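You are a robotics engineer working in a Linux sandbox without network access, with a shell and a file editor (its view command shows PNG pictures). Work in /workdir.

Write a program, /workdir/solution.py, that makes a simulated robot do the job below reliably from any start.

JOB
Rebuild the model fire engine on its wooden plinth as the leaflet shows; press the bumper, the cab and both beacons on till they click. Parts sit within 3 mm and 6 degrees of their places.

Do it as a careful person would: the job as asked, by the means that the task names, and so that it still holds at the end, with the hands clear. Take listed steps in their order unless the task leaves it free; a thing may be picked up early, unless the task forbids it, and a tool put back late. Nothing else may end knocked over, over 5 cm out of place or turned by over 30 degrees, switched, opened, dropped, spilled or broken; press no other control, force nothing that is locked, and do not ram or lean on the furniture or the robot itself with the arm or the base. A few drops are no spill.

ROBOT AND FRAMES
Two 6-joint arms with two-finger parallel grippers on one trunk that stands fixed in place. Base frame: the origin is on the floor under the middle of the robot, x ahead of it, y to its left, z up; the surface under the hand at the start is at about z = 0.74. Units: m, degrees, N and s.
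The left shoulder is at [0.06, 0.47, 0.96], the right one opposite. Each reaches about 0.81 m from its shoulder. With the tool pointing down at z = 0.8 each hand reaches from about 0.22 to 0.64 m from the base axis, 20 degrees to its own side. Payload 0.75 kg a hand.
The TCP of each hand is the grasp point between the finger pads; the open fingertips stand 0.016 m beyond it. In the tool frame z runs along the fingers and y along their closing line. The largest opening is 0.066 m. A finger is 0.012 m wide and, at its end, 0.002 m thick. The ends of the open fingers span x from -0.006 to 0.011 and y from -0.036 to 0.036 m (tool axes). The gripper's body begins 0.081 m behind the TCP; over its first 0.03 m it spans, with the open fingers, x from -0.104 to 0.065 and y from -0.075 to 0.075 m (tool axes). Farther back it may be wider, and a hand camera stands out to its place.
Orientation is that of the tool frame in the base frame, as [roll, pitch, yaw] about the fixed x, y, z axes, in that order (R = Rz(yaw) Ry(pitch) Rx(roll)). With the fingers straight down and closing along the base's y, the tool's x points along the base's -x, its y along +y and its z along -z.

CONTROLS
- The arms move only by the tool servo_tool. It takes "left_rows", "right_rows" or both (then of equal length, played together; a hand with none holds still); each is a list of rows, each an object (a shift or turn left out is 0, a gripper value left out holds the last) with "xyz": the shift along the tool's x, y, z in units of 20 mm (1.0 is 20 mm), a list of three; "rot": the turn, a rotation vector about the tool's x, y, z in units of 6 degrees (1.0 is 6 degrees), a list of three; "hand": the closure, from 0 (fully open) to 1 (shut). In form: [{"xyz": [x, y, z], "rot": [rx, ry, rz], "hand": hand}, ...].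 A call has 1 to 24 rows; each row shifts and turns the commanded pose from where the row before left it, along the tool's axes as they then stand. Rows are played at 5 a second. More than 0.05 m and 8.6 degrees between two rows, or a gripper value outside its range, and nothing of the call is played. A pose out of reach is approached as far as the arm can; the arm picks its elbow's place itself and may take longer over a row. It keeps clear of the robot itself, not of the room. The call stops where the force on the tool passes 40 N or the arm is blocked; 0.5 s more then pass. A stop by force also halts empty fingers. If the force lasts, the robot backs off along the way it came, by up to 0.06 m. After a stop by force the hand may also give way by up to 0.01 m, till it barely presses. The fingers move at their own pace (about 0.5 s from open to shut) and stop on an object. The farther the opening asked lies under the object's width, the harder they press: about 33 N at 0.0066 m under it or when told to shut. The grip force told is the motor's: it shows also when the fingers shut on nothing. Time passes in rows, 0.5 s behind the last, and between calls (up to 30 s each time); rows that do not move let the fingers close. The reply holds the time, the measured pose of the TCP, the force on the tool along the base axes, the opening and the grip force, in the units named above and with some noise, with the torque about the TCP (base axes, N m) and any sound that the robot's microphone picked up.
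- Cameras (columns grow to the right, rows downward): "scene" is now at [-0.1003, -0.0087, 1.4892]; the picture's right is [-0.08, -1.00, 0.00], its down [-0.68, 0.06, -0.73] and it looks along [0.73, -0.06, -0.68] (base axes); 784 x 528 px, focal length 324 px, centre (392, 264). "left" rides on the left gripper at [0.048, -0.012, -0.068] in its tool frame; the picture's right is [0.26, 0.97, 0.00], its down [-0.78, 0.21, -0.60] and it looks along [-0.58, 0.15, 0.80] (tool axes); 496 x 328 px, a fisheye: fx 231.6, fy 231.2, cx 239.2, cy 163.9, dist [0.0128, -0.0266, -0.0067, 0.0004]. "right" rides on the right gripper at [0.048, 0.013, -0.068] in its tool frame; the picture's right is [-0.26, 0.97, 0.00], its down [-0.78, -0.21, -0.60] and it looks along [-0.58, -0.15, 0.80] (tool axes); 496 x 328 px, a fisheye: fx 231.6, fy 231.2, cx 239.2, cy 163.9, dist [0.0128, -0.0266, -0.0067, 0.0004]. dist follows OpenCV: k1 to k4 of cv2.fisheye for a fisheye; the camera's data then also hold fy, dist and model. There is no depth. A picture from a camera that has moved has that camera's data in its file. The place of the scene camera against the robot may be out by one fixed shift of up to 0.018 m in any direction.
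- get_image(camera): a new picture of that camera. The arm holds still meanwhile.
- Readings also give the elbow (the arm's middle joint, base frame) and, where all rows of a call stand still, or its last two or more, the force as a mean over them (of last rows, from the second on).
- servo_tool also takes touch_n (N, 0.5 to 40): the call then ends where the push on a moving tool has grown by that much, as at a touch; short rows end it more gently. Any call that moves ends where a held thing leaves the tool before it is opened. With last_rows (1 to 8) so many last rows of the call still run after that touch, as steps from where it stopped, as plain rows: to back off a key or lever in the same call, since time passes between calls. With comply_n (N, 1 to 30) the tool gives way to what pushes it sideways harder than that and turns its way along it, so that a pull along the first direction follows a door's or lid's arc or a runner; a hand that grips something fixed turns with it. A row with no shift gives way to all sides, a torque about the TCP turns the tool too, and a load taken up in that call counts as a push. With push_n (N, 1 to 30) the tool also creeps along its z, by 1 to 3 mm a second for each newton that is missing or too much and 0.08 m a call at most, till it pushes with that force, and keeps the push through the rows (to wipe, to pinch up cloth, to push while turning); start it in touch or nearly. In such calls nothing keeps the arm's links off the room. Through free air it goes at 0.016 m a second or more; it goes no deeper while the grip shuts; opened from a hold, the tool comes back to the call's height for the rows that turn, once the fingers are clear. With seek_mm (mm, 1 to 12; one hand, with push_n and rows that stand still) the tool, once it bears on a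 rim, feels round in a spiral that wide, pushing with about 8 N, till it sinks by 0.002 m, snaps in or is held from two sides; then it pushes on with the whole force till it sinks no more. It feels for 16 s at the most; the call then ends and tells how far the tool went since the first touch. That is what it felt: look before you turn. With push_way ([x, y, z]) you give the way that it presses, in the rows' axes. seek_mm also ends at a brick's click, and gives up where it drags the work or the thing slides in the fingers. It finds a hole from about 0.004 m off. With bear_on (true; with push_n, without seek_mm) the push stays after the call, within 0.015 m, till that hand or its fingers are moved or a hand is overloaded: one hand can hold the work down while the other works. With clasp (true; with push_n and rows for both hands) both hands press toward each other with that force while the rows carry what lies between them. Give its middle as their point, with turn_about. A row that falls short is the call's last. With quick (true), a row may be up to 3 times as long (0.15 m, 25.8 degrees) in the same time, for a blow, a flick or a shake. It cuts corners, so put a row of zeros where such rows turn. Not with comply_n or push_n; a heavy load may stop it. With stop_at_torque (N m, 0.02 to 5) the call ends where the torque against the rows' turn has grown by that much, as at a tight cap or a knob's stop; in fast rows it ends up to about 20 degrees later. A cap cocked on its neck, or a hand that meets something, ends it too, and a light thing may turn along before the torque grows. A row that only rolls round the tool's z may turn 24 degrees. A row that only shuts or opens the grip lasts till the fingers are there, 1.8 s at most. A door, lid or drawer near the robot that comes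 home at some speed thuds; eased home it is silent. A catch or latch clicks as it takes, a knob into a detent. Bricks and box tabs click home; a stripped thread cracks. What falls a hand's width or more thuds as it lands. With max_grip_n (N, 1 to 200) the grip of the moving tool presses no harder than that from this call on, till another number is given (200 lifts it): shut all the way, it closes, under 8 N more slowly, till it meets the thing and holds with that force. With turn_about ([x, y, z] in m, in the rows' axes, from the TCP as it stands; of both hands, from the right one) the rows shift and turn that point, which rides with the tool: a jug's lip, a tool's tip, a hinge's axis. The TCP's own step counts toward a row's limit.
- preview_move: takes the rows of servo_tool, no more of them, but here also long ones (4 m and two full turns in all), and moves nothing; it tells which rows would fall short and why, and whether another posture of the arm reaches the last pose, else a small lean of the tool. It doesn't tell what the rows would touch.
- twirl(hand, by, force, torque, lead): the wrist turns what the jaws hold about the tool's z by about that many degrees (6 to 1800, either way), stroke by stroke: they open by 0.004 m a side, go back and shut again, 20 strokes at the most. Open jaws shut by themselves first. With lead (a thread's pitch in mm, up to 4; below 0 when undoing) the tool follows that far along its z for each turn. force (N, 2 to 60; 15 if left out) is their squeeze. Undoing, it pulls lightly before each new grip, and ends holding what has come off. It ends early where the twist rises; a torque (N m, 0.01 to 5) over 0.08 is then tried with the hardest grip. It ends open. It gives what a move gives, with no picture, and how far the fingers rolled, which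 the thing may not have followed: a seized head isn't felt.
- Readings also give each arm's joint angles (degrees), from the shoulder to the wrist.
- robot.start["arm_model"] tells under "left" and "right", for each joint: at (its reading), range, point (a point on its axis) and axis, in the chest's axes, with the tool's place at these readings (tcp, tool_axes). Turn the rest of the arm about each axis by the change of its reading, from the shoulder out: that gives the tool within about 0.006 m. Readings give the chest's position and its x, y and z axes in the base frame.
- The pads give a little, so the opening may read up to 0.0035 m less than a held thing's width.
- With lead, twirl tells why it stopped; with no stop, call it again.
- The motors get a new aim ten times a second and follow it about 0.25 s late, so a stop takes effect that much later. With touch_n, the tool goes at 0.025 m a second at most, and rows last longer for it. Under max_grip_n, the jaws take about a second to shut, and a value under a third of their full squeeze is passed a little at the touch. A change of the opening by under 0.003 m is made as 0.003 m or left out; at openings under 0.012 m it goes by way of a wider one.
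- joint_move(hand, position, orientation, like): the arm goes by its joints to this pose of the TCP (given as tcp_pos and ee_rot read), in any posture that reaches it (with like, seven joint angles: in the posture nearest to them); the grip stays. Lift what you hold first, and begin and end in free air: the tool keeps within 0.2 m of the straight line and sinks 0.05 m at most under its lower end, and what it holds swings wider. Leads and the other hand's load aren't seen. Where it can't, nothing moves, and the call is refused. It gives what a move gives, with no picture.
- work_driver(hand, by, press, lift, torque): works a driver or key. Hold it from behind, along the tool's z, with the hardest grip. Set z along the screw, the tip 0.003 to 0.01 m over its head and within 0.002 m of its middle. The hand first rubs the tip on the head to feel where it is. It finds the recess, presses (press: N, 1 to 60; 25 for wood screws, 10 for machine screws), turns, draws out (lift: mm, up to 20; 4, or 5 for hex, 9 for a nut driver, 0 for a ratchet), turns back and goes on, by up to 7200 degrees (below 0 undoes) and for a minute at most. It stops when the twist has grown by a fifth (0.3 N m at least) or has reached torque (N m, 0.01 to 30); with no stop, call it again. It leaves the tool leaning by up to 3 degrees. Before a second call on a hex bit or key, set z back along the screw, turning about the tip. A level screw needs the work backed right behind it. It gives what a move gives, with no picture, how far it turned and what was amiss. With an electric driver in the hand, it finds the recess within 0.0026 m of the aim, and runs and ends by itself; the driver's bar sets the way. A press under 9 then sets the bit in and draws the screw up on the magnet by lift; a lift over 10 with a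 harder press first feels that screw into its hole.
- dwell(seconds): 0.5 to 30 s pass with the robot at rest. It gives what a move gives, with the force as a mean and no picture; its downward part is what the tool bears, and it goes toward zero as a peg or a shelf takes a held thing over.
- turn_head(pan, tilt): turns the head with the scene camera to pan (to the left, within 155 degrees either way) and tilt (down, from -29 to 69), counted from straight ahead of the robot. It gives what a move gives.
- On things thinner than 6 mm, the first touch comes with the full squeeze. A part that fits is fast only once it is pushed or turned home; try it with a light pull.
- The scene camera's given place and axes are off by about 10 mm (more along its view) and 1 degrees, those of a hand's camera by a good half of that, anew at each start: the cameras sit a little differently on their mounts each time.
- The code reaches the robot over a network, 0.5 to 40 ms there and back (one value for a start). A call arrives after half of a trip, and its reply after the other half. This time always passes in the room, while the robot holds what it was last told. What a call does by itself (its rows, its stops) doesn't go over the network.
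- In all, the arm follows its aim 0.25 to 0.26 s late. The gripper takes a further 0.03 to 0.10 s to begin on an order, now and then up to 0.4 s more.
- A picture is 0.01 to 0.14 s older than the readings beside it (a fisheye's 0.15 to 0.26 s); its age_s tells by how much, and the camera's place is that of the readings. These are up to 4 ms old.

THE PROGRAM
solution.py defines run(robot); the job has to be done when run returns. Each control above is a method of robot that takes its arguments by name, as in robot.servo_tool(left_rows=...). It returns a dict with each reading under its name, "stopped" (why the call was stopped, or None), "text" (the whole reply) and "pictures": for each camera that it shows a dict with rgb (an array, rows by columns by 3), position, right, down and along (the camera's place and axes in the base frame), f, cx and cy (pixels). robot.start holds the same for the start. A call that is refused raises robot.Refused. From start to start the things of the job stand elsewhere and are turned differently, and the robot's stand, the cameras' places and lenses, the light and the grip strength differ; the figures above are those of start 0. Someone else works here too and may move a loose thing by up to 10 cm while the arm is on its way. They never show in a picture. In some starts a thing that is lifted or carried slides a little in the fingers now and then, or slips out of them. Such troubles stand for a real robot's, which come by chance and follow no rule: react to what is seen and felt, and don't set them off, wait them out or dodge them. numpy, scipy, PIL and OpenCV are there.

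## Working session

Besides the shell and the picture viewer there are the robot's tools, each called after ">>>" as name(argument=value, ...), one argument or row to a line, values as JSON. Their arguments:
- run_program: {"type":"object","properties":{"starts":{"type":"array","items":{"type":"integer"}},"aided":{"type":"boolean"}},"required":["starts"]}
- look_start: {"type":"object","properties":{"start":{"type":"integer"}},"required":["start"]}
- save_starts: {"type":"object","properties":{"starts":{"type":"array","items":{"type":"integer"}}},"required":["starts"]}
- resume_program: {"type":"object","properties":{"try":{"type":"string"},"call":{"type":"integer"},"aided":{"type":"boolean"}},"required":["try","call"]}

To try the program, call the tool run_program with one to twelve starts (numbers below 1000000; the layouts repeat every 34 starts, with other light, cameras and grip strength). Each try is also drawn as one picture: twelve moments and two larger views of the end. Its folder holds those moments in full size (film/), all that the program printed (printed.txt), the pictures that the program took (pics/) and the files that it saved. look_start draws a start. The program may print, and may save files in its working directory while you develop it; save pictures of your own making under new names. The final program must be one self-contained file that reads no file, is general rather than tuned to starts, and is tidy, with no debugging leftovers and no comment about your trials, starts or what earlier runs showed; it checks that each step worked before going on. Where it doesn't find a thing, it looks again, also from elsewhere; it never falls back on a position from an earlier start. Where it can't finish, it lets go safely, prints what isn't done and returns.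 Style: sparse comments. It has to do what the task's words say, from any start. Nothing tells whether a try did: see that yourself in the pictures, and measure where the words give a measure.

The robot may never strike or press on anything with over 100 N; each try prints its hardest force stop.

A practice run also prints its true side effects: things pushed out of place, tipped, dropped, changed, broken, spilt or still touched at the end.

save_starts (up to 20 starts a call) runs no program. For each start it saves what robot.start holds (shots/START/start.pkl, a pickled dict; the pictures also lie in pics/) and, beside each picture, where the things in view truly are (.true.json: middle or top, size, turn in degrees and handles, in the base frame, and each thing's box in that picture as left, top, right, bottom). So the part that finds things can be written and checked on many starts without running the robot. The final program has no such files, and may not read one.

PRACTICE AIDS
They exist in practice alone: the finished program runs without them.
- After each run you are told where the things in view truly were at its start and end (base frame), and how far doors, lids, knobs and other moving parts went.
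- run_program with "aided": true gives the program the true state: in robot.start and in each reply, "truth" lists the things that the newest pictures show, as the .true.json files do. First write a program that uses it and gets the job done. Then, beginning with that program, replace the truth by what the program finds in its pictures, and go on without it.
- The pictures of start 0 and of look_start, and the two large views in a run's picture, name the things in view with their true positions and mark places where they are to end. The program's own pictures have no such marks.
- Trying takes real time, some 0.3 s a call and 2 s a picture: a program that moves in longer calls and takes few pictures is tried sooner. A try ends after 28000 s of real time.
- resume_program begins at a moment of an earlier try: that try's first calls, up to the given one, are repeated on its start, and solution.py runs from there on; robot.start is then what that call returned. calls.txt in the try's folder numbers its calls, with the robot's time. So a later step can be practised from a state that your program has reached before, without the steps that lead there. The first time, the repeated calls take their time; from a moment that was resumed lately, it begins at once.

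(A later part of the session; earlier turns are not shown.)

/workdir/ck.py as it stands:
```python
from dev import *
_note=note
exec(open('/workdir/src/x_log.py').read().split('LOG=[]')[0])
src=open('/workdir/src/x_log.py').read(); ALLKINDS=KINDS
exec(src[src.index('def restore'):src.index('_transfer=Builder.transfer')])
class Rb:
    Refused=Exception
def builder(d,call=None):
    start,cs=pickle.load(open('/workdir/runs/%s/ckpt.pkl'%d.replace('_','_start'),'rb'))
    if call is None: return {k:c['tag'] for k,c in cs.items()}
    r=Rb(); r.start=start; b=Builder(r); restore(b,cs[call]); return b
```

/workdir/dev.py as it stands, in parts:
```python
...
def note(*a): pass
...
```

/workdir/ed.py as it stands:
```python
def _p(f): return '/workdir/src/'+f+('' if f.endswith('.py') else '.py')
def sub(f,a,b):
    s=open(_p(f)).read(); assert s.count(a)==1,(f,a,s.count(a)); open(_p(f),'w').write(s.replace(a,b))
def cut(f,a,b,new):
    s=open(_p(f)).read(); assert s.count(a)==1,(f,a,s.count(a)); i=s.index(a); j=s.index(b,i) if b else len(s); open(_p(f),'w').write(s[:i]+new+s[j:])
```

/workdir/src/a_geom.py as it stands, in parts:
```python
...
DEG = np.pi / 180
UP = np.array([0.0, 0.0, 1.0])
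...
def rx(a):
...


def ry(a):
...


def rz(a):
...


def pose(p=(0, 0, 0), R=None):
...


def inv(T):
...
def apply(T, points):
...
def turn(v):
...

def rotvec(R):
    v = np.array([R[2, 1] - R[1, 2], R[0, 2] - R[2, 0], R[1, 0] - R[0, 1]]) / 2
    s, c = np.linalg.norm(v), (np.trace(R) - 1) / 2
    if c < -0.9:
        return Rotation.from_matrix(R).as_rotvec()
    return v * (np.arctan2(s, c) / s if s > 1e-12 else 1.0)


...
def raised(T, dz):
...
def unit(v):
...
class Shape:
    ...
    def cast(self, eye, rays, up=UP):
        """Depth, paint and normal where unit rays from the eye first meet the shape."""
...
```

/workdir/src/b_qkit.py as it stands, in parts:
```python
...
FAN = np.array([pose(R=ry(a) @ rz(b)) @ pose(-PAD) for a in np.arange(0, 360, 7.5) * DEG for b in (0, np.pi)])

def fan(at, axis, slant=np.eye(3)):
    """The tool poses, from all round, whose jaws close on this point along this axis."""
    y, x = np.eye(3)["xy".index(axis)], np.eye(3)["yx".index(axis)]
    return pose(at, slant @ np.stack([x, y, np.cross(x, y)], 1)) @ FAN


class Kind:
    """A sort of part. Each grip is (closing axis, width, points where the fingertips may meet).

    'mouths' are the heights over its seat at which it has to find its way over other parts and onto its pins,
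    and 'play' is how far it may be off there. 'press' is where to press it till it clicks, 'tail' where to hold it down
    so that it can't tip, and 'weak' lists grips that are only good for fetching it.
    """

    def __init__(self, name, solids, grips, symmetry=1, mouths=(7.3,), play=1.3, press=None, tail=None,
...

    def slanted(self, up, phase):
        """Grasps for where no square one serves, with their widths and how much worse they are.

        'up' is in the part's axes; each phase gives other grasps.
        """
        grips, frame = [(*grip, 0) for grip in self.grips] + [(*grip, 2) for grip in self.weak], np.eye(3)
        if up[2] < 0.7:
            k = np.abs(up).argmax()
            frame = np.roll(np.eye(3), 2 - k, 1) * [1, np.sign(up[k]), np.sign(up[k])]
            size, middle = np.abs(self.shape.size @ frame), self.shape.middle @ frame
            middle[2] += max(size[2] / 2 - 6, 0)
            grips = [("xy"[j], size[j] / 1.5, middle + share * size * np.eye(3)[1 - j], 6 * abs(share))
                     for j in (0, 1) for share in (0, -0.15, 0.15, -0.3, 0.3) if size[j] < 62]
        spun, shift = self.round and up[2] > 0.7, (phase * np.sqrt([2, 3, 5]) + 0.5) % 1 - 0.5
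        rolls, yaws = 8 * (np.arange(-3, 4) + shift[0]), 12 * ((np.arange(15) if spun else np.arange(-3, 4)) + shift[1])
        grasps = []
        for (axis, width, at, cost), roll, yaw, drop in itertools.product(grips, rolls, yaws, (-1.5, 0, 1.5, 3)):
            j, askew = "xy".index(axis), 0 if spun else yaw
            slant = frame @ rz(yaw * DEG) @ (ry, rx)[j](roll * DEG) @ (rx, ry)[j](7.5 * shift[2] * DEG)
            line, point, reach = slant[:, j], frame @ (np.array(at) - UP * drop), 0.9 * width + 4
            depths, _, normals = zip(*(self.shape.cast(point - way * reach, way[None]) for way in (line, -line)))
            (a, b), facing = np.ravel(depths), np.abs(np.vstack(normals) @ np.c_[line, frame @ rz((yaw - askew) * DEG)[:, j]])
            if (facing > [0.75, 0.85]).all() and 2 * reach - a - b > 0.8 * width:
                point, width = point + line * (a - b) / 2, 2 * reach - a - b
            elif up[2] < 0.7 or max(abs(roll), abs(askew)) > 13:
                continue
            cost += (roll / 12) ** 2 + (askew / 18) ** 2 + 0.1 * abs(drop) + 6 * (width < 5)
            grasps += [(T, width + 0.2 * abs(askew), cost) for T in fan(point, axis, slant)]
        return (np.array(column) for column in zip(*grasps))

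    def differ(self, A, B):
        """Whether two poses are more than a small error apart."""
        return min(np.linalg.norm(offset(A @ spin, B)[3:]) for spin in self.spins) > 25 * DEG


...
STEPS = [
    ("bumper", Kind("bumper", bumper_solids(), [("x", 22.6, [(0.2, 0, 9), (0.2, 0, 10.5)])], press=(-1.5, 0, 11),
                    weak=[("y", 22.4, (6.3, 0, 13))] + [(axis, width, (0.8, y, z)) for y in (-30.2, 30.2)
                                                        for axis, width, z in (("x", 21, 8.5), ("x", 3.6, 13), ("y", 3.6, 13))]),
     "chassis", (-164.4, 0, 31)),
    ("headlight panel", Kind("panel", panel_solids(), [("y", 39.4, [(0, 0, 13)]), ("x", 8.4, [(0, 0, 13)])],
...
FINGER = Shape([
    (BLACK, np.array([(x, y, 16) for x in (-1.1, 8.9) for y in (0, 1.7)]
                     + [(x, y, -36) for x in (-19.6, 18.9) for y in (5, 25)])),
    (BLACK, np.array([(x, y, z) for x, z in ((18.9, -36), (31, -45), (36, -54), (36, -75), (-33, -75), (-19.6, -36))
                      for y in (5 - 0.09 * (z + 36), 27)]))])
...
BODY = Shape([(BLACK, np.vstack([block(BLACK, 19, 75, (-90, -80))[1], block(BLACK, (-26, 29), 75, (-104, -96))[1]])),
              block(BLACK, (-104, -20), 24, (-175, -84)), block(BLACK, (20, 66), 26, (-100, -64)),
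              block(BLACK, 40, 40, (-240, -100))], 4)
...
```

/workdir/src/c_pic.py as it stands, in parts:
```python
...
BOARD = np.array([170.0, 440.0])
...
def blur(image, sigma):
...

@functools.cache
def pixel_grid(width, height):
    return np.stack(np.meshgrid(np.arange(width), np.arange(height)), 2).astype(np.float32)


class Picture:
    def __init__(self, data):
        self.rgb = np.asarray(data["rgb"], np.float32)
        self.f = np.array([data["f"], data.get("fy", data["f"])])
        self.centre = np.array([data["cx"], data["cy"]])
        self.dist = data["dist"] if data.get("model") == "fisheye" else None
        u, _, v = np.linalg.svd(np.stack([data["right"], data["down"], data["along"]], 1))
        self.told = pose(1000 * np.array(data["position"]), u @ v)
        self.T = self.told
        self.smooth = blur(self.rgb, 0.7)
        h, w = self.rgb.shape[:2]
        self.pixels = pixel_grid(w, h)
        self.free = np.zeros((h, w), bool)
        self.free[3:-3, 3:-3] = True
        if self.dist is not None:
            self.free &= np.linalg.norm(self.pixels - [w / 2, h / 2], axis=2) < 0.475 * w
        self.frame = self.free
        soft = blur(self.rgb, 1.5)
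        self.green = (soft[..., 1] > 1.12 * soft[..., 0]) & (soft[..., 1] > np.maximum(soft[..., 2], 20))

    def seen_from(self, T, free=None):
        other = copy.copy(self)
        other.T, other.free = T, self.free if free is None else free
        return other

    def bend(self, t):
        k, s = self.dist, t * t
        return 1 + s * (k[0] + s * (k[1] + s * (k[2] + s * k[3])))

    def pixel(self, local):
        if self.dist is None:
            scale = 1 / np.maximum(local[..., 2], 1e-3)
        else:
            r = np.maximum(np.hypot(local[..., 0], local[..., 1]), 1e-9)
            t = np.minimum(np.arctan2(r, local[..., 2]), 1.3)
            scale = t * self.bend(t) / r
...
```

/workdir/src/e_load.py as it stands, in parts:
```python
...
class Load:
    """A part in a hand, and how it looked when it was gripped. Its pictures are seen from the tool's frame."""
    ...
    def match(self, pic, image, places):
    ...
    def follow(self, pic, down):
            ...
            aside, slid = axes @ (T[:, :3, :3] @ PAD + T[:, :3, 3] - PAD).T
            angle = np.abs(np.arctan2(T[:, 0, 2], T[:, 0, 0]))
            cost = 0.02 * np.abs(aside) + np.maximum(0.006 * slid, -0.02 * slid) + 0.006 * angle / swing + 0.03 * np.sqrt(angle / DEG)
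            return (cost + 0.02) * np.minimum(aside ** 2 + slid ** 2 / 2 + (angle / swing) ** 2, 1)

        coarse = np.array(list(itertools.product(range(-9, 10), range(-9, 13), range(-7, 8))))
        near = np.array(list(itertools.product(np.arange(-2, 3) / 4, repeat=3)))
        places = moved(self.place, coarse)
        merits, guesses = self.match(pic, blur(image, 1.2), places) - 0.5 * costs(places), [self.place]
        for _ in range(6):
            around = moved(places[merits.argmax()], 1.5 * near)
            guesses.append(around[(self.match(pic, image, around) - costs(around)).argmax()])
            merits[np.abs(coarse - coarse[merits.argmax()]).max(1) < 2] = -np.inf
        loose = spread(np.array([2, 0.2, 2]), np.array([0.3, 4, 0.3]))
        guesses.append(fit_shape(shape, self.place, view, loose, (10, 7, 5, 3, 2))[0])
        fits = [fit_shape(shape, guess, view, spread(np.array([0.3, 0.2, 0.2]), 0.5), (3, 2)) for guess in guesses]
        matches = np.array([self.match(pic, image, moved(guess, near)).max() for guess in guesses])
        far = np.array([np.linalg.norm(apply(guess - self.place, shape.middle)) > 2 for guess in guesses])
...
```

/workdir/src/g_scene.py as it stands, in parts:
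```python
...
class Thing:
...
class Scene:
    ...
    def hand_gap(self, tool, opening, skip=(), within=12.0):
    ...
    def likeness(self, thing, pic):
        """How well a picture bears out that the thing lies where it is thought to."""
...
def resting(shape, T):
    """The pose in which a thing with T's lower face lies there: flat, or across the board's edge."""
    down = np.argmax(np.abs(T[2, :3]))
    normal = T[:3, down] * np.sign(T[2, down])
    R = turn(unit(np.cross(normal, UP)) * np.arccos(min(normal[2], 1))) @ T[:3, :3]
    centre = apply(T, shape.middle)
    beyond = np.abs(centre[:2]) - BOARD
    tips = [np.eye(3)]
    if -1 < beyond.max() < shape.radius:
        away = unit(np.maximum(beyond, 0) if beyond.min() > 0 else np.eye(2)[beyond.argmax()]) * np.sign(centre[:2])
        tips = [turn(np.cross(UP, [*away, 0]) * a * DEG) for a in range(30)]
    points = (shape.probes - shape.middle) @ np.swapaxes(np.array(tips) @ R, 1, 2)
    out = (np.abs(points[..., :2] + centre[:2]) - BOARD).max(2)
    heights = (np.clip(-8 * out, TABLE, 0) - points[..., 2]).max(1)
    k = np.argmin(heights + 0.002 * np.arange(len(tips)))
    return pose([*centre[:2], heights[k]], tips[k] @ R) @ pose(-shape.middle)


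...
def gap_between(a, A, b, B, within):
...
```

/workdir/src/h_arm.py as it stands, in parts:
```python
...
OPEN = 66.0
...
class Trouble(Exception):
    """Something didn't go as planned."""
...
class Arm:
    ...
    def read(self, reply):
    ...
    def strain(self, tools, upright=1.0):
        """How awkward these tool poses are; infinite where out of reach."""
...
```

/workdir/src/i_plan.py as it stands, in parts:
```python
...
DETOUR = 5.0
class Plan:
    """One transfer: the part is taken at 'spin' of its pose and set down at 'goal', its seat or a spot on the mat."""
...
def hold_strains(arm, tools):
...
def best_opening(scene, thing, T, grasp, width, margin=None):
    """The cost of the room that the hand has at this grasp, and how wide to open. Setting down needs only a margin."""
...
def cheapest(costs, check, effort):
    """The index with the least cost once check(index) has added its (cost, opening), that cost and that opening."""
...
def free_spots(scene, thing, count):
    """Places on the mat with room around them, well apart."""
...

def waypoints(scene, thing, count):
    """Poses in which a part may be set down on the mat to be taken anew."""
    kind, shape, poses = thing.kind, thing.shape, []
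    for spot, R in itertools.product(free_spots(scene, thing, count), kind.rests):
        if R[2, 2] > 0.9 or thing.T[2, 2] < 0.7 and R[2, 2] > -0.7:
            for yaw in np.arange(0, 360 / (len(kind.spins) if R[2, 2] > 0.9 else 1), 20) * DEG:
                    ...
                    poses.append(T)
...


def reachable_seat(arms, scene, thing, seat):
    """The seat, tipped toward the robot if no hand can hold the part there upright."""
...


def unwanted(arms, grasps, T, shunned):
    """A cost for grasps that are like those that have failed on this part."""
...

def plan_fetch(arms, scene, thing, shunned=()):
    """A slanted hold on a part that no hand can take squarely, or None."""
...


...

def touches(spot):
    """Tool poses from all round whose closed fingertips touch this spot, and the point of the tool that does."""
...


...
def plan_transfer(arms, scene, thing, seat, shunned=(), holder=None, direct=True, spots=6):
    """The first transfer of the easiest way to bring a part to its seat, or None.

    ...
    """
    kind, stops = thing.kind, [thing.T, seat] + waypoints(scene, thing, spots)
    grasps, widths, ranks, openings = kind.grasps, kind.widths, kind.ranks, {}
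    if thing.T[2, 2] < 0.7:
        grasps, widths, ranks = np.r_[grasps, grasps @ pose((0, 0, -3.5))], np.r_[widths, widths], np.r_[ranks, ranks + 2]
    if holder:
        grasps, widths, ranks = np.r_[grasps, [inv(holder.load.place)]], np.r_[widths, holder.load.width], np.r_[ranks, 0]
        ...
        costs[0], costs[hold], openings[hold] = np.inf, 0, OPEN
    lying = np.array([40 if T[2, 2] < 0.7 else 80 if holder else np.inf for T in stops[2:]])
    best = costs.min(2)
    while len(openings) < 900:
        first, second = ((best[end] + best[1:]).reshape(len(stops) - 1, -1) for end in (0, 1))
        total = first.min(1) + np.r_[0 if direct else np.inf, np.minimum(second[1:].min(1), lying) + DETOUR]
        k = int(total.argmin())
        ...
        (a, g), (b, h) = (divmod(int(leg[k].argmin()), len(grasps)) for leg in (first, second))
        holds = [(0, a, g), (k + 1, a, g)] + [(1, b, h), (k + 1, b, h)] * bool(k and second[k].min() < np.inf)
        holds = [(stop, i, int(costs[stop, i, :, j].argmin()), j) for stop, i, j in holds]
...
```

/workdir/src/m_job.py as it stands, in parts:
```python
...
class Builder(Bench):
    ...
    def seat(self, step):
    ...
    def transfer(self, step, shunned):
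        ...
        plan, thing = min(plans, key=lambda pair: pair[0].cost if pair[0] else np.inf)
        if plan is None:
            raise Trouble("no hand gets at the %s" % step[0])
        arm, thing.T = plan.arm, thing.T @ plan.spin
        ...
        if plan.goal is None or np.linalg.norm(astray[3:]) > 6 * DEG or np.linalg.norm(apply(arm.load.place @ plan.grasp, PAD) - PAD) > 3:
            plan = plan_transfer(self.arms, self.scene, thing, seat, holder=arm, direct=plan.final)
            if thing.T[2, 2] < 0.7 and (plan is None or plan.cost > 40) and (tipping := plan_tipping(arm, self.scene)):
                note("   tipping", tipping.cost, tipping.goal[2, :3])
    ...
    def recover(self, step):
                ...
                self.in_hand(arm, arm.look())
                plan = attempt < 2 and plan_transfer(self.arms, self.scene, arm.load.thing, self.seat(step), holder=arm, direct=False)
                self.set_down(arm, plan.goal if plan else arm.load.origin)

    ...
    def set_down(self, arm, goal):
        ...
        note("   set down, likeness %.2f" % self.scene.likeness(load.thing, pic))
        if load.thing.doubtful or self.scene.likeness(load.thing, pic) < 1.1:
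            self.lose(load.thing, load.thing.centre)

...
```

View /workdir/v/a.png

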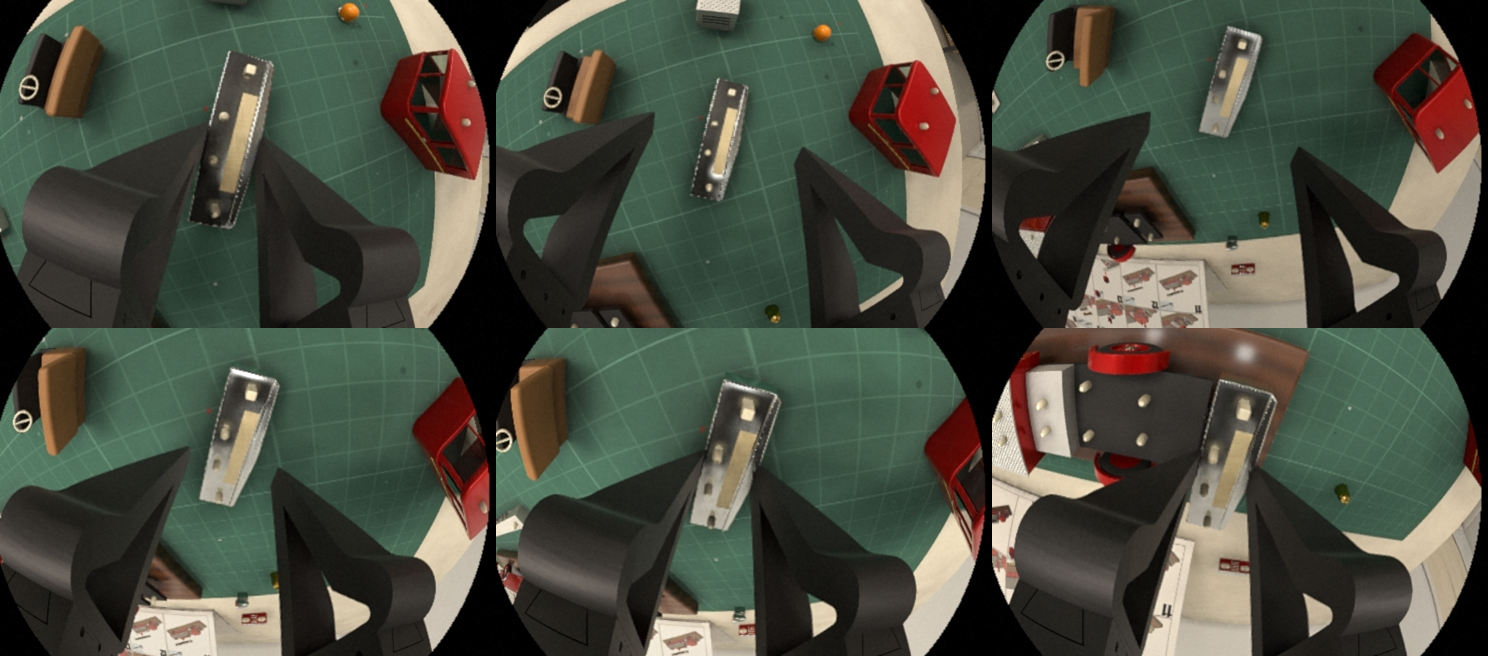

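```bash
cd /workdir && cat > /tmp/e4.py <<'EOF'
from ed import *
sub('e_load','''        merits, guesses = self.match(pic, blur(image, 1.2), places) - 0.5 * costs(places), [self.place]
''','''        soft, guesses = blur(image, 1.2), [self.place]
        merits = np.concatenate([self.match(pic, soft, some) for some in np.array_split(places, 20)]) - 0.5 * costs(places)
''')
cut('b_qkit','    def slanted(self, up, phase):','    def differ(','''    def grips_lying(self, up):
        """The grips that there are when 'up' (in the part's axes) points up, as (closing line, width, point, cost)."""
        grips = [(np.eye(3)["xy".index(axis)], width, np.array(at), cost)
                 for some, cost in ((self.grips, 0), (self.weak, 2)) for axis, width, at in some]
        if up[2] > 0:
            return grips
        size, top = self.shape.size, self.shape.middle @ up + max(self.shape.size @ np.abs(up) / 2 - 6, 0)
        grips += [(line, line @ size, self.shape.middle + share * size * np.cross(line, up), 1.5 + 6 * abs(share))
                  for line in np.eye(3) for share in (0, -0.15, 0.15, -0.3, 0.3) if line @ size < 62]
        return [(line, width, at + up * (top + 1.5 - at @ up), cost) for line, width, at, cost in grips if line @ up == 0]

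    def slanted(self, up, phase=None):
        """Grasps on a part with this side up, with their widths and how poor they are. Each phase gives other slants."""
        spun, grasps = self.round and up[2] > 0, []
        shift = ((phase or 0) * np.sqrt([2, 3, 5]) + 0.5) % 1 - 0.5
        rolls, yaws = 8 * (np.arange(-3, 4) + shift[0]), 12 * ((np.arange(15) if spun else np.arange(-3, 4)) + shift[1])
        slants = [(0, 0)] if phase is None else itertools.product(rolls, yaws)
        for (roll, yaw), (face, width, at, cost), drop in itertools.product(slants, self.grips_lying(up), (-1.5, 0, 1.5, 3)):
            askew, face = (0, rz(yaw * DEG) @ face) if spun else (yaw, face)
            frame = np.stack([np.cross(face, up), face, up], 1) @ rz(askew * DEG) @ rx(roll * DEG) @ ry(7.5 * shift[2] * DEG)
            line, point, reach = frame[:, 1], at - up * drop, 0.9 * width + 4
            depths, _, normals = zip(*(self.shape.cast(point - way * reach, way[None]) for way in (line, -line)))
            (a, b), facing = np.ravel(depths), np.abs(np.vstack(normals) @ np.c_[line, face])
            if (facing > [0.75, 0.85]).all() and 2 * reach - a - b > 0.8 * width:
                point, width = point + line * (a - b) / 2, 2 * reach - a - b
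            elif max(abs(roll), abs(askew)) > 13:
                continue
            elif cost:
                cost += 3
            cost += (roll / 12) ** 2 + (askew / 18) ** 2 + 0.1 * abs(drop) + 6 * (width < 5)
            grasps.append((pose(point, frame) @ FAN, width + 0.2 * abs(askew), cost))
        fans, widths, costs = zip(*grasps)
        return np.concatenate(fans), np.repeat(widths, len(FAN)), np.repeat(costs, len(FAN))

    def turnings(self, up):
        """Ways to hold a part that lay with this side up so that, let go, it comes to lie better: (what is up then, cost)."""
        ways = [(up, 60.0)]
        for goal in (R[2].round() for R in self.rests if up[2] < 1 and R[2, 2] > -0.5 and abs(R[2] @ up) < 0.5):
            brink = np.arctan2(np.abs(up) @ self.shape.size, np.abs(goal) @ self.shape.size)
            ways += [(np.cos(tilt) * goal + np.sin(tilt) * up, 20 * (goal[2] < 1) + 12 * (tilt / brink) ** 3)
                     for tilt in np.arange(0, brink - 5 * DEG, 4 * DEG)]
        return ways

''')
cut('b_qkit','def fan(at, axis','class Kind:','''def fan(at, axis):
    """The tool poses, from all round, whose jaws close on this point along this axis."""
    y, x = np.eye(3)["xy".index(axis)], np.eye(3)["yx".index(axis)]
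    return pose(at, np.stack([x, y, np.cross(x, y)], 1)) @ FAN


def upper_side(T):
    """The axis of a thing at T that points up most nearly."""
    return np.sign(T[2, :3]) * np.eye(3)[np.abs(T[2, :3]).argmax()]


''')
cut('i_plan','def waypoints(','def reachable_seat','''def lay(shape, up, spots, fold=1):
    """Poses on the mat, at each spot and turned all ways, in which this direction of the shape points up."""
    tilt = turn(unit(np.cross(up, UP)) * np.arccos(up[2])) if up[2] > -0.999 else rx(np.pi)
    height = shape.middle @ up - (shape.corners @ up).min()
    poses = [pose([*spot[:2], height], rz(yaw) @ tilt) @ pose(-shape.middle)
             for spot in spots for yaw in np.arange(0, 360 / fold, 20) * DEG]
    return [T for T in poses if (np.abs(apply(T, shape.corners)[:, :2]) < BOARD - 5).all()]


''')
cut('i_plan','def plan_fetch(','def touches(','''def turning_costs(kind, up, grasps, widths):
    """For each grasp on a toppled part, the cost of the best way to turn it over without meeting the mat."""
    costs = np.full(len(grasps), np.inf)
    for lifted, cost in kind.turnings(up)[1:]:
        axes, heights = lifted @ grasps[:, :3, :3], grasps[:, :3, 3] @ lifted - (kind.shape.corners @ lifted).min()
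        fingers = (np.c_[axes[:, 0], -np.abs(axes[:, 1]), axes[:, 2]] @ FINGER.corners.T).min(1) - np.abs(axes[:, 1]) * (widths + 5) / 2
        gaps = heights + np.minimum(fingers, (axes @ BODY.corners.T).min(1) - 4)
        costs = np.where(gaps > 0.5, np.minimum(costs, cost + 2 * (1 + axes[:, 2]) + 0.3 * np.maximum(4 - gaps, 0) ** 2), costs)
    return costs


def plan_fetch(arms, scene, thing, shunned=()):
    """A hold by which a toppled part can be turned over, else a slanted one that brings it nearer; or None."""
    up = upper_side(thing.T)
    for phase in [None] * bool(up[2] < 1) + list(range(12)):
        grasps, widths, costs = thing.kind.slanted(up, phase)
        if phase is None:
            costs += turning_costs(thing.kind, up, grasps, widths)
        costs = costs + unwanted(arms, grasps, thing.T, shunned) + [hold_strains(arm, thing.T @ grasps) for arm in arms]
        if found := cheapest(costs, lambda a, g: best_opening(scene, thing, thing.T, grasps[g], widths[g]), 12000):
            (a, g), cost, opening = found
            return Plan(cost, arms[a], grasps[g], widths[g], opening)
    return None


def plan_laying(arm, scene):
    """Where to lay the held part so that it comes to lie better than it did, or at least no worse; or None."""
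    load, grasp = arm.load, inv(arm.load.place)
    shape, spots = load.thing.shape, free_spots(scene, load.thing, 12)
    ways = [(T, cost) for up, cost in load.thing.kind.turnings(upper_side(load.origin)) for T in lay(shape, up, spots)]
    poses, costs = (np.array(column) for column in zip(*ways))

    def check(i):
        gap = scene.hand_gap(poses[i] @ grasp, load.width + 5, [load.thing], 4)
        free = gap > -1 and scene.gap(shape, raised(poses[i], 1), [load.thing, scene.board], 12) > 10
        return 0.3 * (4 - gap) ** 2 if free else np.inf, OPEN

    found = cheapest(costs + arm.strain(poses @ grasp, 0.3) + arm.strain(poses @ grasp + pose(UP * 35) - np.eye(4), 0), check, 9000)
    return found and Plan(found[1], arm, grasp, load.width, OPEN, goal=poses[found[0]])


''')
sub('i_plan','''    kind, stops = thing.kind, [thing.T, seat] + waypoints(scene, thing, spots)
    grasps, widths, ranks, openings = kind.grasps, kind.widths, kind.ranks, {}
    if thing.T[2, 2] < 0.7:
        grasps, widths, ranks = np.r_[grasps, grasps @ pose((0, 0, -3.5))], np.r_[widths, widths], np.r_[ranks, ranks + 2]
''','''    kind, openings = thing.kind, {}
    if upper_side(holder.load.origin if holder else thing.T)[2] < 1:
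        return None
    stops = [thing.T, seat] + lay(thing.shape, UP, free_spots(scene, thing, spots), len(kind.spins))
    grasps, widths, ranks = kind.grasps, kind.widths, kind.ranks
''')
sub('i_plan','''    lying = np.array([40 if T[2, 2] < 0.7 else 80 if holder else np.inf for T in stops[2:]])
''','')
sub('i_plan','np.minimum(second[1:].min(1), lying) + DETOUR]','second[1:].min(1) + DETOUR]')
sub('i_plan','* bool(k and second[k].min() < np.inf)','* bool(k)')
sub('i_plan','"""The first transfer of the easiest way to bring a part to its seat, or None.','"""The first transfer of the easiest way to bring an upright part to its seat, or None.')
cut('m_job','''            plan = plan_transfer(self.arms, self.scene, thing, seat, holder=arm, direct=plan.final)
''','''            if plan is None:
                raise Trouble("there is no room''','''            plan = (plan_transfer(self.arms, self.scene, thing, seat, holder=arm, direct=plan.final)
                    or plan_laying(arm, self.scene))
            note("   onward", plan and (plan.cost, plan.goal[2, :3], (plan.goal @ plan.grasp)[:3, 2]))
''')
sub('m_job','''                plan = attempt < 2 and plan_transfer(self.arms, self.scene, arm.load.thing, self.seat(step), holder=arm, direct=False)
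''','''                plan = attempt < 2 and (plan_transfer(self.arms, self.scene, arm.load.thing, self.seat(step), holder=arm, direct=False)
                                        or plan_laying(arm, self.scene))
''')
sub('m_job','''        if load.thing.doubtful or self.scene.likeness(load.thing, pic) < 1.1:''','''        if load.thing.doubtful or goal[2, 2] < 0.999 or self.scene.likeness(load.thing, pic) < 1.1:''')
EOF
./py /tmp/e4.py; grep -n "def unit" -A3 src/a_geom.py; grep -n "def turn" -A3 src/a_geom.py; sed -n 99,127p src/a_geom.py; cat dev.py | head -12
cat > /tmp/a6.py <<'EOF'
from ck import *
import dev,time
ks=builder('035_140'); k=[k for k,t in ks.items() if t=='siren'][1]
for kind in [s[1] for s in STEPS if s[0]!='right beacon']:
  for R in kind.rests[1:]:
    b=builder('035_140',k); sc=b.scene
    sc.things=[t for t in sc.things if not t.kind or t in b.built.values() or t.kind.name not in ('siren',kind.name)]
    th=Thing(kind.shape,resting(kind.shape,pose((-60,-40,0),rz(.6)@R)@pose(-kind.shape.middle)),kind)
    sc.things=[t for t in sc.things if not t.kind or t in b.built.values() or gap_between(t.shape,t.T,th.shape,th.T,20)>15]+[th]
    t=time.time(); p=plan_fetch(b.arms,sc,th); s='%-12s up %s '%(kind.name,R[2].round())
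    if not p: print(s,None); continue
    tool=th.T@p.grasp; l=Load.__new__(Load); l.thing,l.place,l.width,l.origin=th,inv(p.grasp),p.width,th.T; p.arm.load=l
    q=plan_laying(p.arm,sc)
    print(s,'cost %.1f w %.1f lean %.0f close %s'%(p.cost,p.width,np.arccos(-tool[2,2])/DEG,np.abs(p.grasp[:3,1]).round(1)),'->',q and ('%.1f'%q.cost,q.goal[2,:3].round(2).tolist(),'lean %.0f'%(np.arccos(-(q.goal@q.grasp)[2,2])/DEG)),'%.0fs'%(time.time()-t),flush=True)
EOF
./py /tmp/a6.py
```

```text
81:def unit(v):
82-    return v / np.maximum(np.linalg.norm(v, axis=-1, keepdims=True), 1e-12)
83-
84-
55:def turn(v):
56-    return cv2.Rodrigues(np.array(v, float))[0]
57-
58-
    """A union of convex solids, each given as (paint, corner points[, paint of its top])."""

    def __init__(self, solids, step=1.0):
        self.solids = solids
        self.planes, self.paints, edges = [], [], []
        for number, (paint, points, *top) in enumerate(solids):
            hull = ConvexHull(points)
            eq = hull.equations
            same = (np.abs(eq[:, None] - eq[None]).max(2) < 1e-5).argmax(1)
            planes = eq[np.unique(same)]
            self.planes.append(planes)
            self.paints.append(np.where(planes[:, 2] > 0.7, top[0] if top else paint, paint))
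            for i, j in itertools.product(range(len(eq)), range(3)):
                k = hull.neighbors[i, j]
                if i < k and same[i] != same[k]:
                    a, b = np.delete(hull.simplices[i], j)
                    edges.append((number, a, b, eq[i, :3], eq[k, :3]))
        self.low = np.array([s[1].min(0) for s in solids])
        self.high = np.array([s[1].max(0) for s in solids])
        corners = np.vstack([s[1] for s in solids])
        self.corners = corners[ConvexHull(corners).vertices]
        self.middle = (self.low.min(0) + self.high.max(0)) / 2
        self.size = self.high.max(0) - self.low.min(0)
        self.radius = np.linalg.norm(self.corners - self.middle, axis=1).max()
        self.sample_edges(edges, step)
        sharp = self.edges[(self.edges[:, 6:9] * self.edges[:, 9:12]).sum(1) < 0.6, :3]
        self.probes = np.vstack([corners, sharp[::2]])
        self.aspects = {}

import os
os.environ['OPENBLAS_NUM_THREADS']='1'
import glob,pickle,sys,time,json
from util import montage,lastrun,loadlog
def note(*a): pass
for f in sorted(glob.glob('/workdir/src/[a-w]_*.py')): exec(compile(open(f).read(),f,'exec'))
np.set_printoptions(suppress=True,linewidth=200,precision=2)
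SHO={'left':np.array([60,470,960.]),'right':np.array([60,-470,960.])}
def readpose(r,h): return pose(1000*np.array(r[h+'_tcp_pos']),Rotation.from_euler('xyz',r[h+'_ee_rot'],degrees=True).as_matrix())
def fmt(x): return str(np.r_[x[:3],x[3:]/DEG].round(2))
KINDS={k.name:k for k in [CHASSIS]+[s[1] for s in STEPS]}
class Run:
bumper       up [ 0.  0. -1.]  cost 0.1 w 22.6 lean 0 close [1. 0. 0.] -> None 4s
bumper       up [-1.  0.  0.]  cost 9.2 w 17.4 lean 0 close [0. 0. 1.] -> None 2s
bumper       up [1. 0. 0.]  cost 9.2 w 17.4 lean 0 close [0. 0. 1.] -> None 2s
panel        up [ 0.  0. -1.]  cost 21.6 w 39.4 lean 15 close [0. 1. 0.] -> None 5s
panel        up [-1.  0.  0.]  cost 0.0 w 39.4 lean 0 close [0. 1. 0.] -> None 1s
panel        up [1. 0. 0.]  cost 4.1 w 39.4 lean 23 close [0. 1. 0.] -> None 1s
siren        up [ 0.  0. -1.]  cost 21.9 w 15.0 lean 15 close [1. 0. 0.] -> None 7s
siren        up [-1.  0.  0.]  cost 2.8 w 11.0 lean 15 close [0. 1. 0.] -> None 6s
siren        up [0. 1. 0.]  cost 3.9 w 15.0 lean 30 close [1. 0. 0.] -> None 4s
siren        up [ 0. -1.  0.]  cost 2.0 w 15.0 lean 30 close [1. 0. 0.] -> None 4s
siren        up [1. 0. 0.]  cost 2.3 w 11.6 lean 23 close [0. 1. 0.] -> None 5s
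bell         up [ 0.  0. -1.]  cost 23.5 w 11.7 lean 22 close [0. 1. 0.] -> None 2s
bell         up [-1.  0.  0.]  cost 4.3 w 10.0 lean 15 close [0. 1. 0.] -> None 1s
interior     up [ 0.  0. -1.]  cost 21.7 w 39.7 lean 23 close [1. 0. 0.] -> None 4s
interior     up [-1.  0.  0.]  cost 1.7 w 43.2 lean 7 close [0. 1. 0.] -> None 4s
interior     up [0. 1. 0.]  cost 1.6 w 42.6 lean 15 close [1. 0. 0.] -> None 4s
interior     up [ 0. -1.  0.]  cost 1.6 w 42.6 lean 15 close [1. 0. 0.] -> None 4s
interior     up [1. 0. 0.]  cost 1.9 w 43.2 lean 23 close [0. 1. 0.] -> None 4s
cab          up [ 0.  0. -1.]  cost 21.7 w 57.4 lean 8 close [0. 1. 0.] -> None 4s
cab          up [-1.  0.  0.]  cost 1.6 w 57.4 lean 7 close [0. 1. 0.] -> None 4s
cab          up [0. 1. 0.]  cost 4.7 w 53.7 lean 0 close [0. 0. 1.] -> None 3s
cab          up [ 0. -1.  0.]  cost 4.7 w 53.7 lean 0 close [0. 0. 1.] -> None 3s
cab          up [1. 0. 0.]  cost 1.6 w 57.4 lean 15 close [0. 1. 0.] -> None 4s
beacon       up [ 0.  0. -1.]  cost 23.5 w 11.6 lean 22 close [0. 1. 0.] -> None 2s
beacon       up [-1.  0.  0.]  cost 3.7 w 10.6 lean 15 close [0. 1. 0.] -> None 1s
cover        up [ 0.  0. -1.]  cost 22.0 w 25.8 lean 22 close [1. 0. 0.] -> None 3s
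cover        up [-1.  0.  0.]  cost 1.9 w 32.0 lean 15 close [0. 1. 0.] -> None 3s
cover        up [0. 1. 0.]  cost 1.6 w 25.8 lean 22 close [1. 0. 0.] -> None 3s
cradle       up [ 0.  0. -1.]  cost 21.6 w 31.6 lean 15 close [0. 1. 0.] -> None 5s
cradle       up [-1.  0.  0.]  cost 5.6 w 31.6 lean 15 close [0. 1. 0.] -> None 1s
cradle       up [0. 1. 0.]  cost 1.8 w 11.8 lean 22 close [1. 0. 0.] -> None 4s
ladder       up [ 0.  0. -1.]  cost 29.7 w 15.0 lean 0 close [0. 1. 0.] -> None 1s
ladder       up [0. 1. 0.]  cost 12.6 w 14.0 lean 0 close [0. 0. 1.] -> None 1s
locker       up [ 0.  0. -1.]  cost 0.0 w 15.8 lean 0 close [0. 1. 0.] -> None 2s
locker       up [0. 1. 0.]  cost 7.7 w 13.8 lean 0 close [0. 0. 1.] -> None 2s
turret       up [ 0.  0. -1.]  cost 23.6 w 47.8 lean 22 close [0. 1. 0.] -> None 2s
turret       up [-1.  0.  0.]  cost 1.6 w 21.2 lean 15 close [0. 1. 0.] -> None 3s
main boom    up [ 0.  0. -1.]  cost 27.1 w 16.0 lean 0 close [0. 1. 0.] -> None 3s
main boom    up [0. 1. 0.]  cost 4.5 w 21.1 lean 0 close [0. 0. 1.] -> None 1s
main boom    up [ 0. -1.  0.]  cost 4.5 w 21.1 lean 0 close [0. 0. 1.] -> None 1s
basket boom  up [ 0.  0. -1.]  cost 0.0 w 14.0 lean 0 close [0. 1. 0.] -> None 2s
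basket boom  up [0. 1. 0.]  cost 4.7 w 11.8 lean 0 close [0. 0. 1.] -> None 1s
basket boom  up [ 0. -1.  0.]  cost 4.7 w 11.8 lean 0 close [0. 0. 1.] -> None 2s
basket       up [ 0.  0. -1.]  cost 22.1 w 36.0 lean 22 close [0. 1. 0.] -> None 3s
basket       up [-1.  0.  0.]  cost 2.0 w 36.0 lean 15 close [0. 1. 0.] -> None 3s
basket       up [0. 1. 0.]  cost 1.6 w 23.8 lean 15 close [1. 0. 0.] -> None 4s
```

```bash
cd /workdir && cat > /tmp/e5.py <<'EOF'
from ed import *
sub('b_qkit','''                     for tilt in np.arange(0, brink - 5 * DEG, 4 * DEG)]''','''                     for tilt in np.arange(brink - 3 * DEG, -2 * DEG, -3 * DEG)]''')
sub('b_qkit','''ways = [(up, 60.0)]''','''ways = [(up, up, 60.0)]''')
sub('b_qkit','''ways += [(np.cos(tilt)''','''ways += [(goal, np.cos(tilt)''')
sub('b_qkit','''"""Ways to hold a part that lay with this side up so that, let go, it comes to lie better: (what is up then, cost)."""''','''"""Ways to let go of a part that lay with this side up, as (what is up after, what is up in the hand, cost)."""''')
cut('i_plan','def turning_costs(','def touches(','''@functools.cache
def turning_grasps(kind, up):
    """Grasps on a toppled part, their widths, and the cost of the best way to turn it over without meeting the mat."""
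    grasps, widths, poor = kind.slanted(np.array(up))
    costs = np.full(len(grasps), np.inf)
    for _, held, cost in kind.turnings(np.array(up))[1:]:
        axes, heights = held @ grasps[:, :3, :3], grasps[:, :3, 3] @ held - (kind.shape.corners @ held).min()
        axes[:, 1] = -np.abs(axes[:, 1])
        gaps = heights + np.minimum((axes @ FINGER.corners.T).min(1) + axes[:, 1] * (widths + 5) / 2, (axes @ BODY.corners.T).min(1) - 4)
        costs = np.where(gaps > -0.5, np.minimum(costs, cost + 2 * (1 + axes[:, 2]) + 0.3 * np.maximum(4 - gaps, 0) ** 2), costs)
    return grasps, widths, poor + costs


def plan_fetch(arms, scene, thing, shunned=()):
    """A hold by which a toppled part can be turned over, else a slanted one that brings it nearer; or None."""
    up = upper_side(thing.T)
    for phase in range(-1 if up[2] < 1 else 0, 12):
        grasps, widths, costs = turning_grasps(thing.kind, tuple(up)) if phase < 0 else thing.kind.slanted(up, phase)
        costs = costs + unwanted(arms, grasps, thing.T, shunned) + [hold_strains(arm, thing.T @ grasps) for arm in arms]
        if found := cheapest(costs, lambda a, g: best_opening(scene, thing, thing.T, grasps[g], widths[g]), 12000):
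            (a, g), cost, opening = found
            return Plan(cost, arms[a], grasps[g], widths[g], opening)
    return None


def plan_laying(arms, scene, holder):
    """Where to lay the held part so that it comes to lie better than it did, or at least no worse; or None."""
    load, grasp = holder.load, inv(holder.load.place)
    kind, spots = load.thing.kind, free_spots(scene, load.thing, 12)
    ways = [(up, T, cost) for up, held, cost in kind.turnings(upper_side(load.origin)) for T in lay(kind.shape, held, spots)]
    ups, poses, costs = (np.array(column) for column in zip(*ways))

    def check(i):
        gap = scene.hand_gap(poses[i] @ grasp, load.width + 5, [load.thing], 4)
        if gap < -1.5 or scene.gap(kind.shape, raised(poses[i], 4), [load.thing, scene.board]) < 10:
            return np.inf, OPEN
        onward = 0
        if ups[i, 2] < 1:
            grasps, _, turning = turning_grasps(kind, tuple(ups[i]))
            T = pose(poses[i, :3, 3], tilt_to(poses[i, :3, :3] @ ups[i]) @ poses[i, :3, :3])
            onward = min(*((turning + hold_strains(arm, T @ grasps)).min() for arm in arms), 50) / 2
        return 0.3 * (4 - gap) ** 2 + onward, OPEN

    found = cheapest(costs + holder.strain(poses @ grasp, 0.3) + holder.strain(poses @ grasp + pose(UP * 35) - np.eye(4), 0), check, 9000)
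    return found and Plan(found[1], holder, grasp, load.width, OPEN, goal=poses[found[0]])


''')
sub('i_plan','''    tilt = turn(unit(np.cross(up, UP)) * np.arccos(up[2])) if up[2] > -0.999 else rx(np.pi)
''','')
sub('i_plan','rz(yaw) @ tilt) @','rz(yaw) @ tilt_to(up)) @')
sub('a_geom','def rotvec(','''def tilt_to(v):
    """The least turn that makes this direction point up."""
    return turn(unit(np.cross(v, UP)) * np.arccos(min(v[2], 1))) if v[2] > -0.999 else rx(np.pi)


def rotvec(''')
sub('g_scene','''    down = np.argmax(np.abs(T[2, :3]))
    normal = T[:3, down] * np.sign(T[2, down])
    R = turn(unit(np.cross(normal, UP)) * np.arccos(min(normal[2], 1))) @ T[:3, :3]
    centre = apply(T, shape.middle)
''','''    R, centre = tilt_to(T[:3, :3] @ upper_side(T)) @ T[:3, :3], apply(T, shape.middle)
''')
s=open('src/m_job.py').read().replace('plan_laying(arm, self.scene)','plan_laying(self.arms, self.scene, arm)'); open('src/m_job.py','w').write(s)
EOF
./py /tmp/e5.py; sed -i 's/plan_laying(p.arm,sc)/plan_laying(b.arms,sc,p.arm)/' /tmp/a6.py; ./py /tmp/a6.py
```

```text
bumper       up [ 0.  0. -1.]  cost 34.4 w 20.4 lean 0 close [1. 0. 0.] -> ('34.1', [0.82, 0.0, -0.57], 'lean 55') 4s
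bumper       up [-1.  0.  0.]  cost 8.8 w 17.4 lean 0 close [0. 0. 1.] -> ('4.4', [-0.57, 0.0, 0.82], 'lean 56') 2s
bumper       up [1. 0. 0.]  cost 8.8 w 17.4 lean 0 close [0. 0. 1.] -> ('5.4', [0.61, 0.0, 0.79], 'lean 53') 2s
panel        up [ 0.  0. -1.]  cost 21.6 w 39.4 lean 15 close [0. 1. 0.] -> ('22.8', [0.91, 0.0, -0.41], 'lean 51') 3s
panel        up [-1.  0.  0.]  cost 9.3 w 39.4 lean 15 close [0. 1. 0.] -> ('9.3', [-0.35, 0.0, 0.93], 'lean 54') 1s
panel        up [1. 0. 0.]  cost 4.4 w 39.4 lean 23 close [0. 1. 0.] -> ('3.5', [0.2, 0.0, 0.98], 'lean 56') 1s
siren        up [ 0.  0. -1.]  cost 21.9 w 15.0 lean 23 close [1. 0. 0.] -> ('22.5', [0.0, -0.92, -0.38], 'lean 45') 3s
siren        up [-1.  0.  0.]  cost 2.7 w 11.2 lean 15 close [0. 1. 0.] -> ('2.7', [-0.31, 0.0, 0.95], 'lean 57') 1s
siren        up [0. 1. 0.]  cost 4.0 w 15.0 lean 30 close [1. 0. 0.] -> ('2.4', [0.0, 0.28, 0.96], 'lean 44') 1s
siren        up [ 0. -1.  0.]  cost 2.0 w 15.0 lean 30 close [1. 0. 0.] -> ('1.3', [0.0, -0.13, 0.99], 'lean 53') 0s
siren        up [1. 0. 0.]  cost 2.4 w 11.6 lean 23 close [0. 1. 0.] -> ('1.7', [0.21, 0.0, 0.98], 'lean 55') 1s
bell         up [ 0.  0. -1.]  cost 23.4 w 11.7 lean 22 close [0. 1. 0.] -> ('23.4', [-0.9, 0.0, -0.44], 'lean 41') 2s
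bell         up [-1.  0.  0.]  cost 3.6 w 10.0 lean 15 close [0. 1. 0.] -> ('3.7', [-0.37, 0.0, 0.93], 'lean 53') 1s
interior     up [ 0.  0. -1.]  cost 21.7 w 39.7 lean 23 close [1. 0. 0.] -> ('22.4', [0.0, -0.99, -0.13], 'lean 60') 2s
interior     up [-1.  0.  0.]  cost 1.7 w 43.2 lean 15 close [0. 1. 0.] -> ('1.8', [-0.27, 0.0, 0.96], 'lean 59') 1s
interior     up [0. 1. 0.]  cost 1.6 w 42.6 lean 15 close [1. 0. 0.] -> ('1.8', [0.0, 0.28, 0.96], 'lean 59') 1s
interior     up [ 0. -1.  0.]  cost 1.5 w 42.6 lean 15 close [1. 0. 0.] -> ('1.8', [0.0, -0.28, 0.96], 'lean 59') 1s
interior     up [1. 0. 0.]  cost 1.9 w 43.2 lean 23 close [0. 1. 0.] -> ('1.4', [0.22, 0.0, 0.98], 'lean 55') 1s
cab          up [ 0.  0. -1.]  cost 21.6 w 57.4 lean 8 close [0. 1. 0.] -> ('23.1', [0.99, 0.0, -0.16], 'lean 73') 3s
cab          up [-1.  0.  0.]  cost 1.6 w 57.4 lean 7 close [0. 1. 0.] -> ('2.2', [-0.26, 0.0, 0.97], 'lean 68') 1s
cab          up [0. 1. 0.]  cost 4.4 w 53.7 lean 0 close [0. 0. 1.] -> ('3.4', [0.0, 0.38, 0.92], 'lean 67') 1s
cab          up [ 0. -1.  0.]  cost 4.4 w 53.7 lean 0 close [0. 0. 1.] -> ('3.2', [0.0, -0.38, 0.92], 'lean 67') 1s
cab          up [1. 0. 0.]  cost 1.6 w 57.4 lean 15 close [0. 1. 0.] -> ('1.5', [0.26, 0.0, 0.97], 'lean 60') 1s
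beacon       up [ 0.  0. -1.]  cost 23.5 w 11.6 lean 22 close [0. 1. 0.] -> ('23.6', [-0.92, 0.0, -0.39], 'lean 44') 2s
beacon       up [-1.  0.  0.]  cost 3.2 w 9.4 lean 15 close [0. 1. 0.] -> ('3.2', [-0.37, 0.0, 0.93], 'lean 53') 1s
cover        up [ 0.  0. -1.]  cost 22.0 w 25.8 lean 22 close [1. 0. 0.] -> ('22.4', [0.0, 0.98, -0.21], 'lean 56') 2s
cover        up [-1.  0.  0.]  cost 1.9 w 32.0 lean 15 close [0. 1. 0.] -> ('1.9', [-0.26, 0.0, 0.97], 'lean 60') 0s
cover        up [0. 1. 0.]  cost 1.6 w 25.8 lean 15 close [1. 0. 0.] -> ('1.8', [0.0, 0.26, 0.97], 'lean 60') 0s
cradle       up [ 0.  0. -1.]  cost 21.6 w 31.6 lean 15 close [0. 1. 0.] -> ('22.4', [-0.89, 0.0, -0.47], 'lean 47') 3s
cradle       up [-1.  0.  0.]  cost 5.0 w 31.6 lean 15 close [0. 1. 0.] -> ('5.0', [-0.2, 0.0, 0.98], 'lean 64') 1s
cradle       up [0. 1. 0.]  cost 1.7 w 11.8 lean 22 close [1. 0. 0.] -> ('1.6', [0.0, 0.17, 0.99], 'lean 58') 1s
ladder       up [ 0.  0. -1.]  cost 30.1 w 15.0 lean 0 close [0. 1. 0.] -> ('36.6', [0.0, 0.8, -0.6], 'lean 53') 2s
ladder       up [0. 1. 0.]  cost 13.1 w 14.0 lean 0 close [0. 0. 1.] -> ('8.6', [0.0, 0.62, 0.79], 'lean 52') 2s
locker       up [ 0.  0. -1.]  cost 31.9 w 15.8 lean 0 close [0. 1. 0.] -> ('35.9', [0.0, 0.82, -0.57], 'lean 55') 2s
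locker       up [0. 1. 0.]  cost 8.0 w 13.8 lean 0 close [0. 0. 1.] -> ('6.5', [0.0, 0.6, 0.8], 'lean 53') 2s
turret       up [ 0.  0. -1.]  cost 23.6 w 47.8 lean 22 close [0. 1. 0.] -> ('22.4', [-0.99, 0.0, -0.14], 'lean 60') 1s
turret       up [-1.  0.  0.]  cost 1.6 w 21.2 lean 15 close [0. 1. 0.] -> ('1.7', [-0.28, 0.0, 0.96], 'lean 59') 0s
main boom    up [ 0.  0. -1.]  cost 27.1 w 16.0 lean 0 close [0. 1. 0.] -> ('34.9', [0.0, 0.8, -0.6], 'lean 53') 4s
main boom    up [0. 1. 0.]  cost 15.4 w 21.1 lean 0 close [0. 0. 1.] -> ('10.9', [0.0, 0.58, 0.82], 'lean 55') 1s
main boom    up [ 0. -1.  0.]  cost 15.4 w 21.1 lean 0 close [0. 0. 1.] -> ('11.2', [0.0, -0.58, 0.82], 'lean 55') 1s
basket boom  up [ 0.  0. -1.]  cost 0.0 w 14.0 lean 0 close [0. 1. 0.] -> ('85.0', [0.0, 0.0, -1.0], 'lean 0') 2s
basket boom  up [0. 1. 0.]  cost 5.0 w 11.8 lean 0 close [0. 0. 1.] -> ('3.7', [0.0, 0.61, 0.79], 'lean 53') 1s
basket boom  up [ 0. -1.  0.]  cost 5.0 w 11.8 lean 0 close [0. 0. 1.] -> ('3.9', [0.0, -0.61, 0.79], 'lean 53') 1s
basket       up [ 0.  0. -1.]  cost 21.9 w 23.8 lean 22 close [1. 0. 0.] -> ('22.4', [0.0, 0.99, -0.15], 'lean 59') 1s
basket       up [-1.  0.  0.]  cost 2.0 w 36.0 lean 15 close [0. 1. 0.] -> ('2.1', [-0.27, 0.0, 0.96], 'lean 60') 1s
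basket       up [0. 1. 0.]  cost 1.6 w 23.8 lean 15 close [1. 0. 0.] -> ('1.8', [0.0, 0.26, 0.97], 'lean 60') 1s
```

```bash
cd /workdir && for f in $(grep -l "slipped out" runs/0[2-9]*/notes.txt); do echo $f; grep -B7 -A12 "slipped out" $f | grep -E "PLAN|>>|slipped|found|held" | cut -c1-210; done 2>/dev/null | head -60; ls -d runs/0[2-9]* | wc -l
```

```text
runs/020_start73/notes.txt
[519]    held 85 -0.00 -0.01 0.00 0.00 -0.00 -0.00 0.17
[521]    >> servo_tool stopped in row 10 (left hand): the held thing left the tool; the commanded pose is now the measured one []
[522] TROUBLE bell the bell slipped out
[537]    found bell [146. 232.   6.] 1.29 0.20 TRUTH [-0.5  0.1 -0. ] yaw 52 tilt 100/90
[537] PLAN bell left cost 14.5 width 11.0 opening 19.0 [146.46 232.43   6.27] -> [-124.17   27.23    6.28] False [ 0.12 -0.34 -0.93]
[775] PLAN cab right cost 0.5 width 57.4 opening 66.0 [-121.86   19.97   30.2 ] -> [ 87.33 -88.69  36.09] True [ 0.02  0.13 -0.99]
[798]    held 122 -0.20 -0.16 0.01 -0.01 0.08 -0.24 0.56
[799]    >> servo_tool stopped in row 4 (right hand): the held thing left the tool; the commanded pose is now the measured one []
[800] TROUBLE cab the cab slipped out
[813]    found cab [-124.   17.   30.] 1.52 0.33 TRUTH [0.8 0.9 0. ] yaw 0 tilt 0/0
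[813] PLAN cab right cost 1.0 width 57.4 opening 66.0 [-123.94   17.2    30.2 ] -> [ 87.33 -88.69  36.09] True [ 0.02  0.13 -0.99]
runs/022_start122/notes.txt
[370] PLAN interior left cost 1.8 width 42.6 opening 58.6 [-59.31 256.74  16.77] -> [ 77.8  146.66  36.03] True [-0.09 -0.24 -0.97]
[393]    held 61 -0.63 0.26 0.12 0.17 0.04 -0.26 0.62
[394]    >> servo_tool stopped in row 4 (left hand): the held thing left the tool; the commanded pose is now the measured one []
[395] TROUBLE interior the interior slipped out
[405]    found interior [-62. 258.  17.] 1.61 0.91 TRUTH [-0.1 -1.1  0.5] yaw -0 tilt 0/0
[405] PLAN interior left cost 1.9 width 42.6 opening 58.6 [-62.06 258.08  16.78] -> [ 77.8  146.66  36.03] True [-0.09 -0.24 -0.97]
[427]    held 67 0.04 0.21 -0.01 0.11 -0.00 -0.18 0.67
runs/035_start137/notes.txt
[517]    >> servo_tool stopped in row 1 (left hand): the held thing left the tool; the commanded pose is now the measured one ['heard: thud']
[518] TROUBLE bell the bell slipped out
[531]    found bell [102. 271.   6.] 1.35 0.30 TRUTH [-0.6 -0.4 -0. ] yaw 68 tilt 100/90
[531] PLAN bell left cost 16.2 width 11.6 opening 32.0 [101.79 270.85   6.28] -> [-92.15 162.86   6.28] False [ 0.1  -0.24 -0.97]
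54
```

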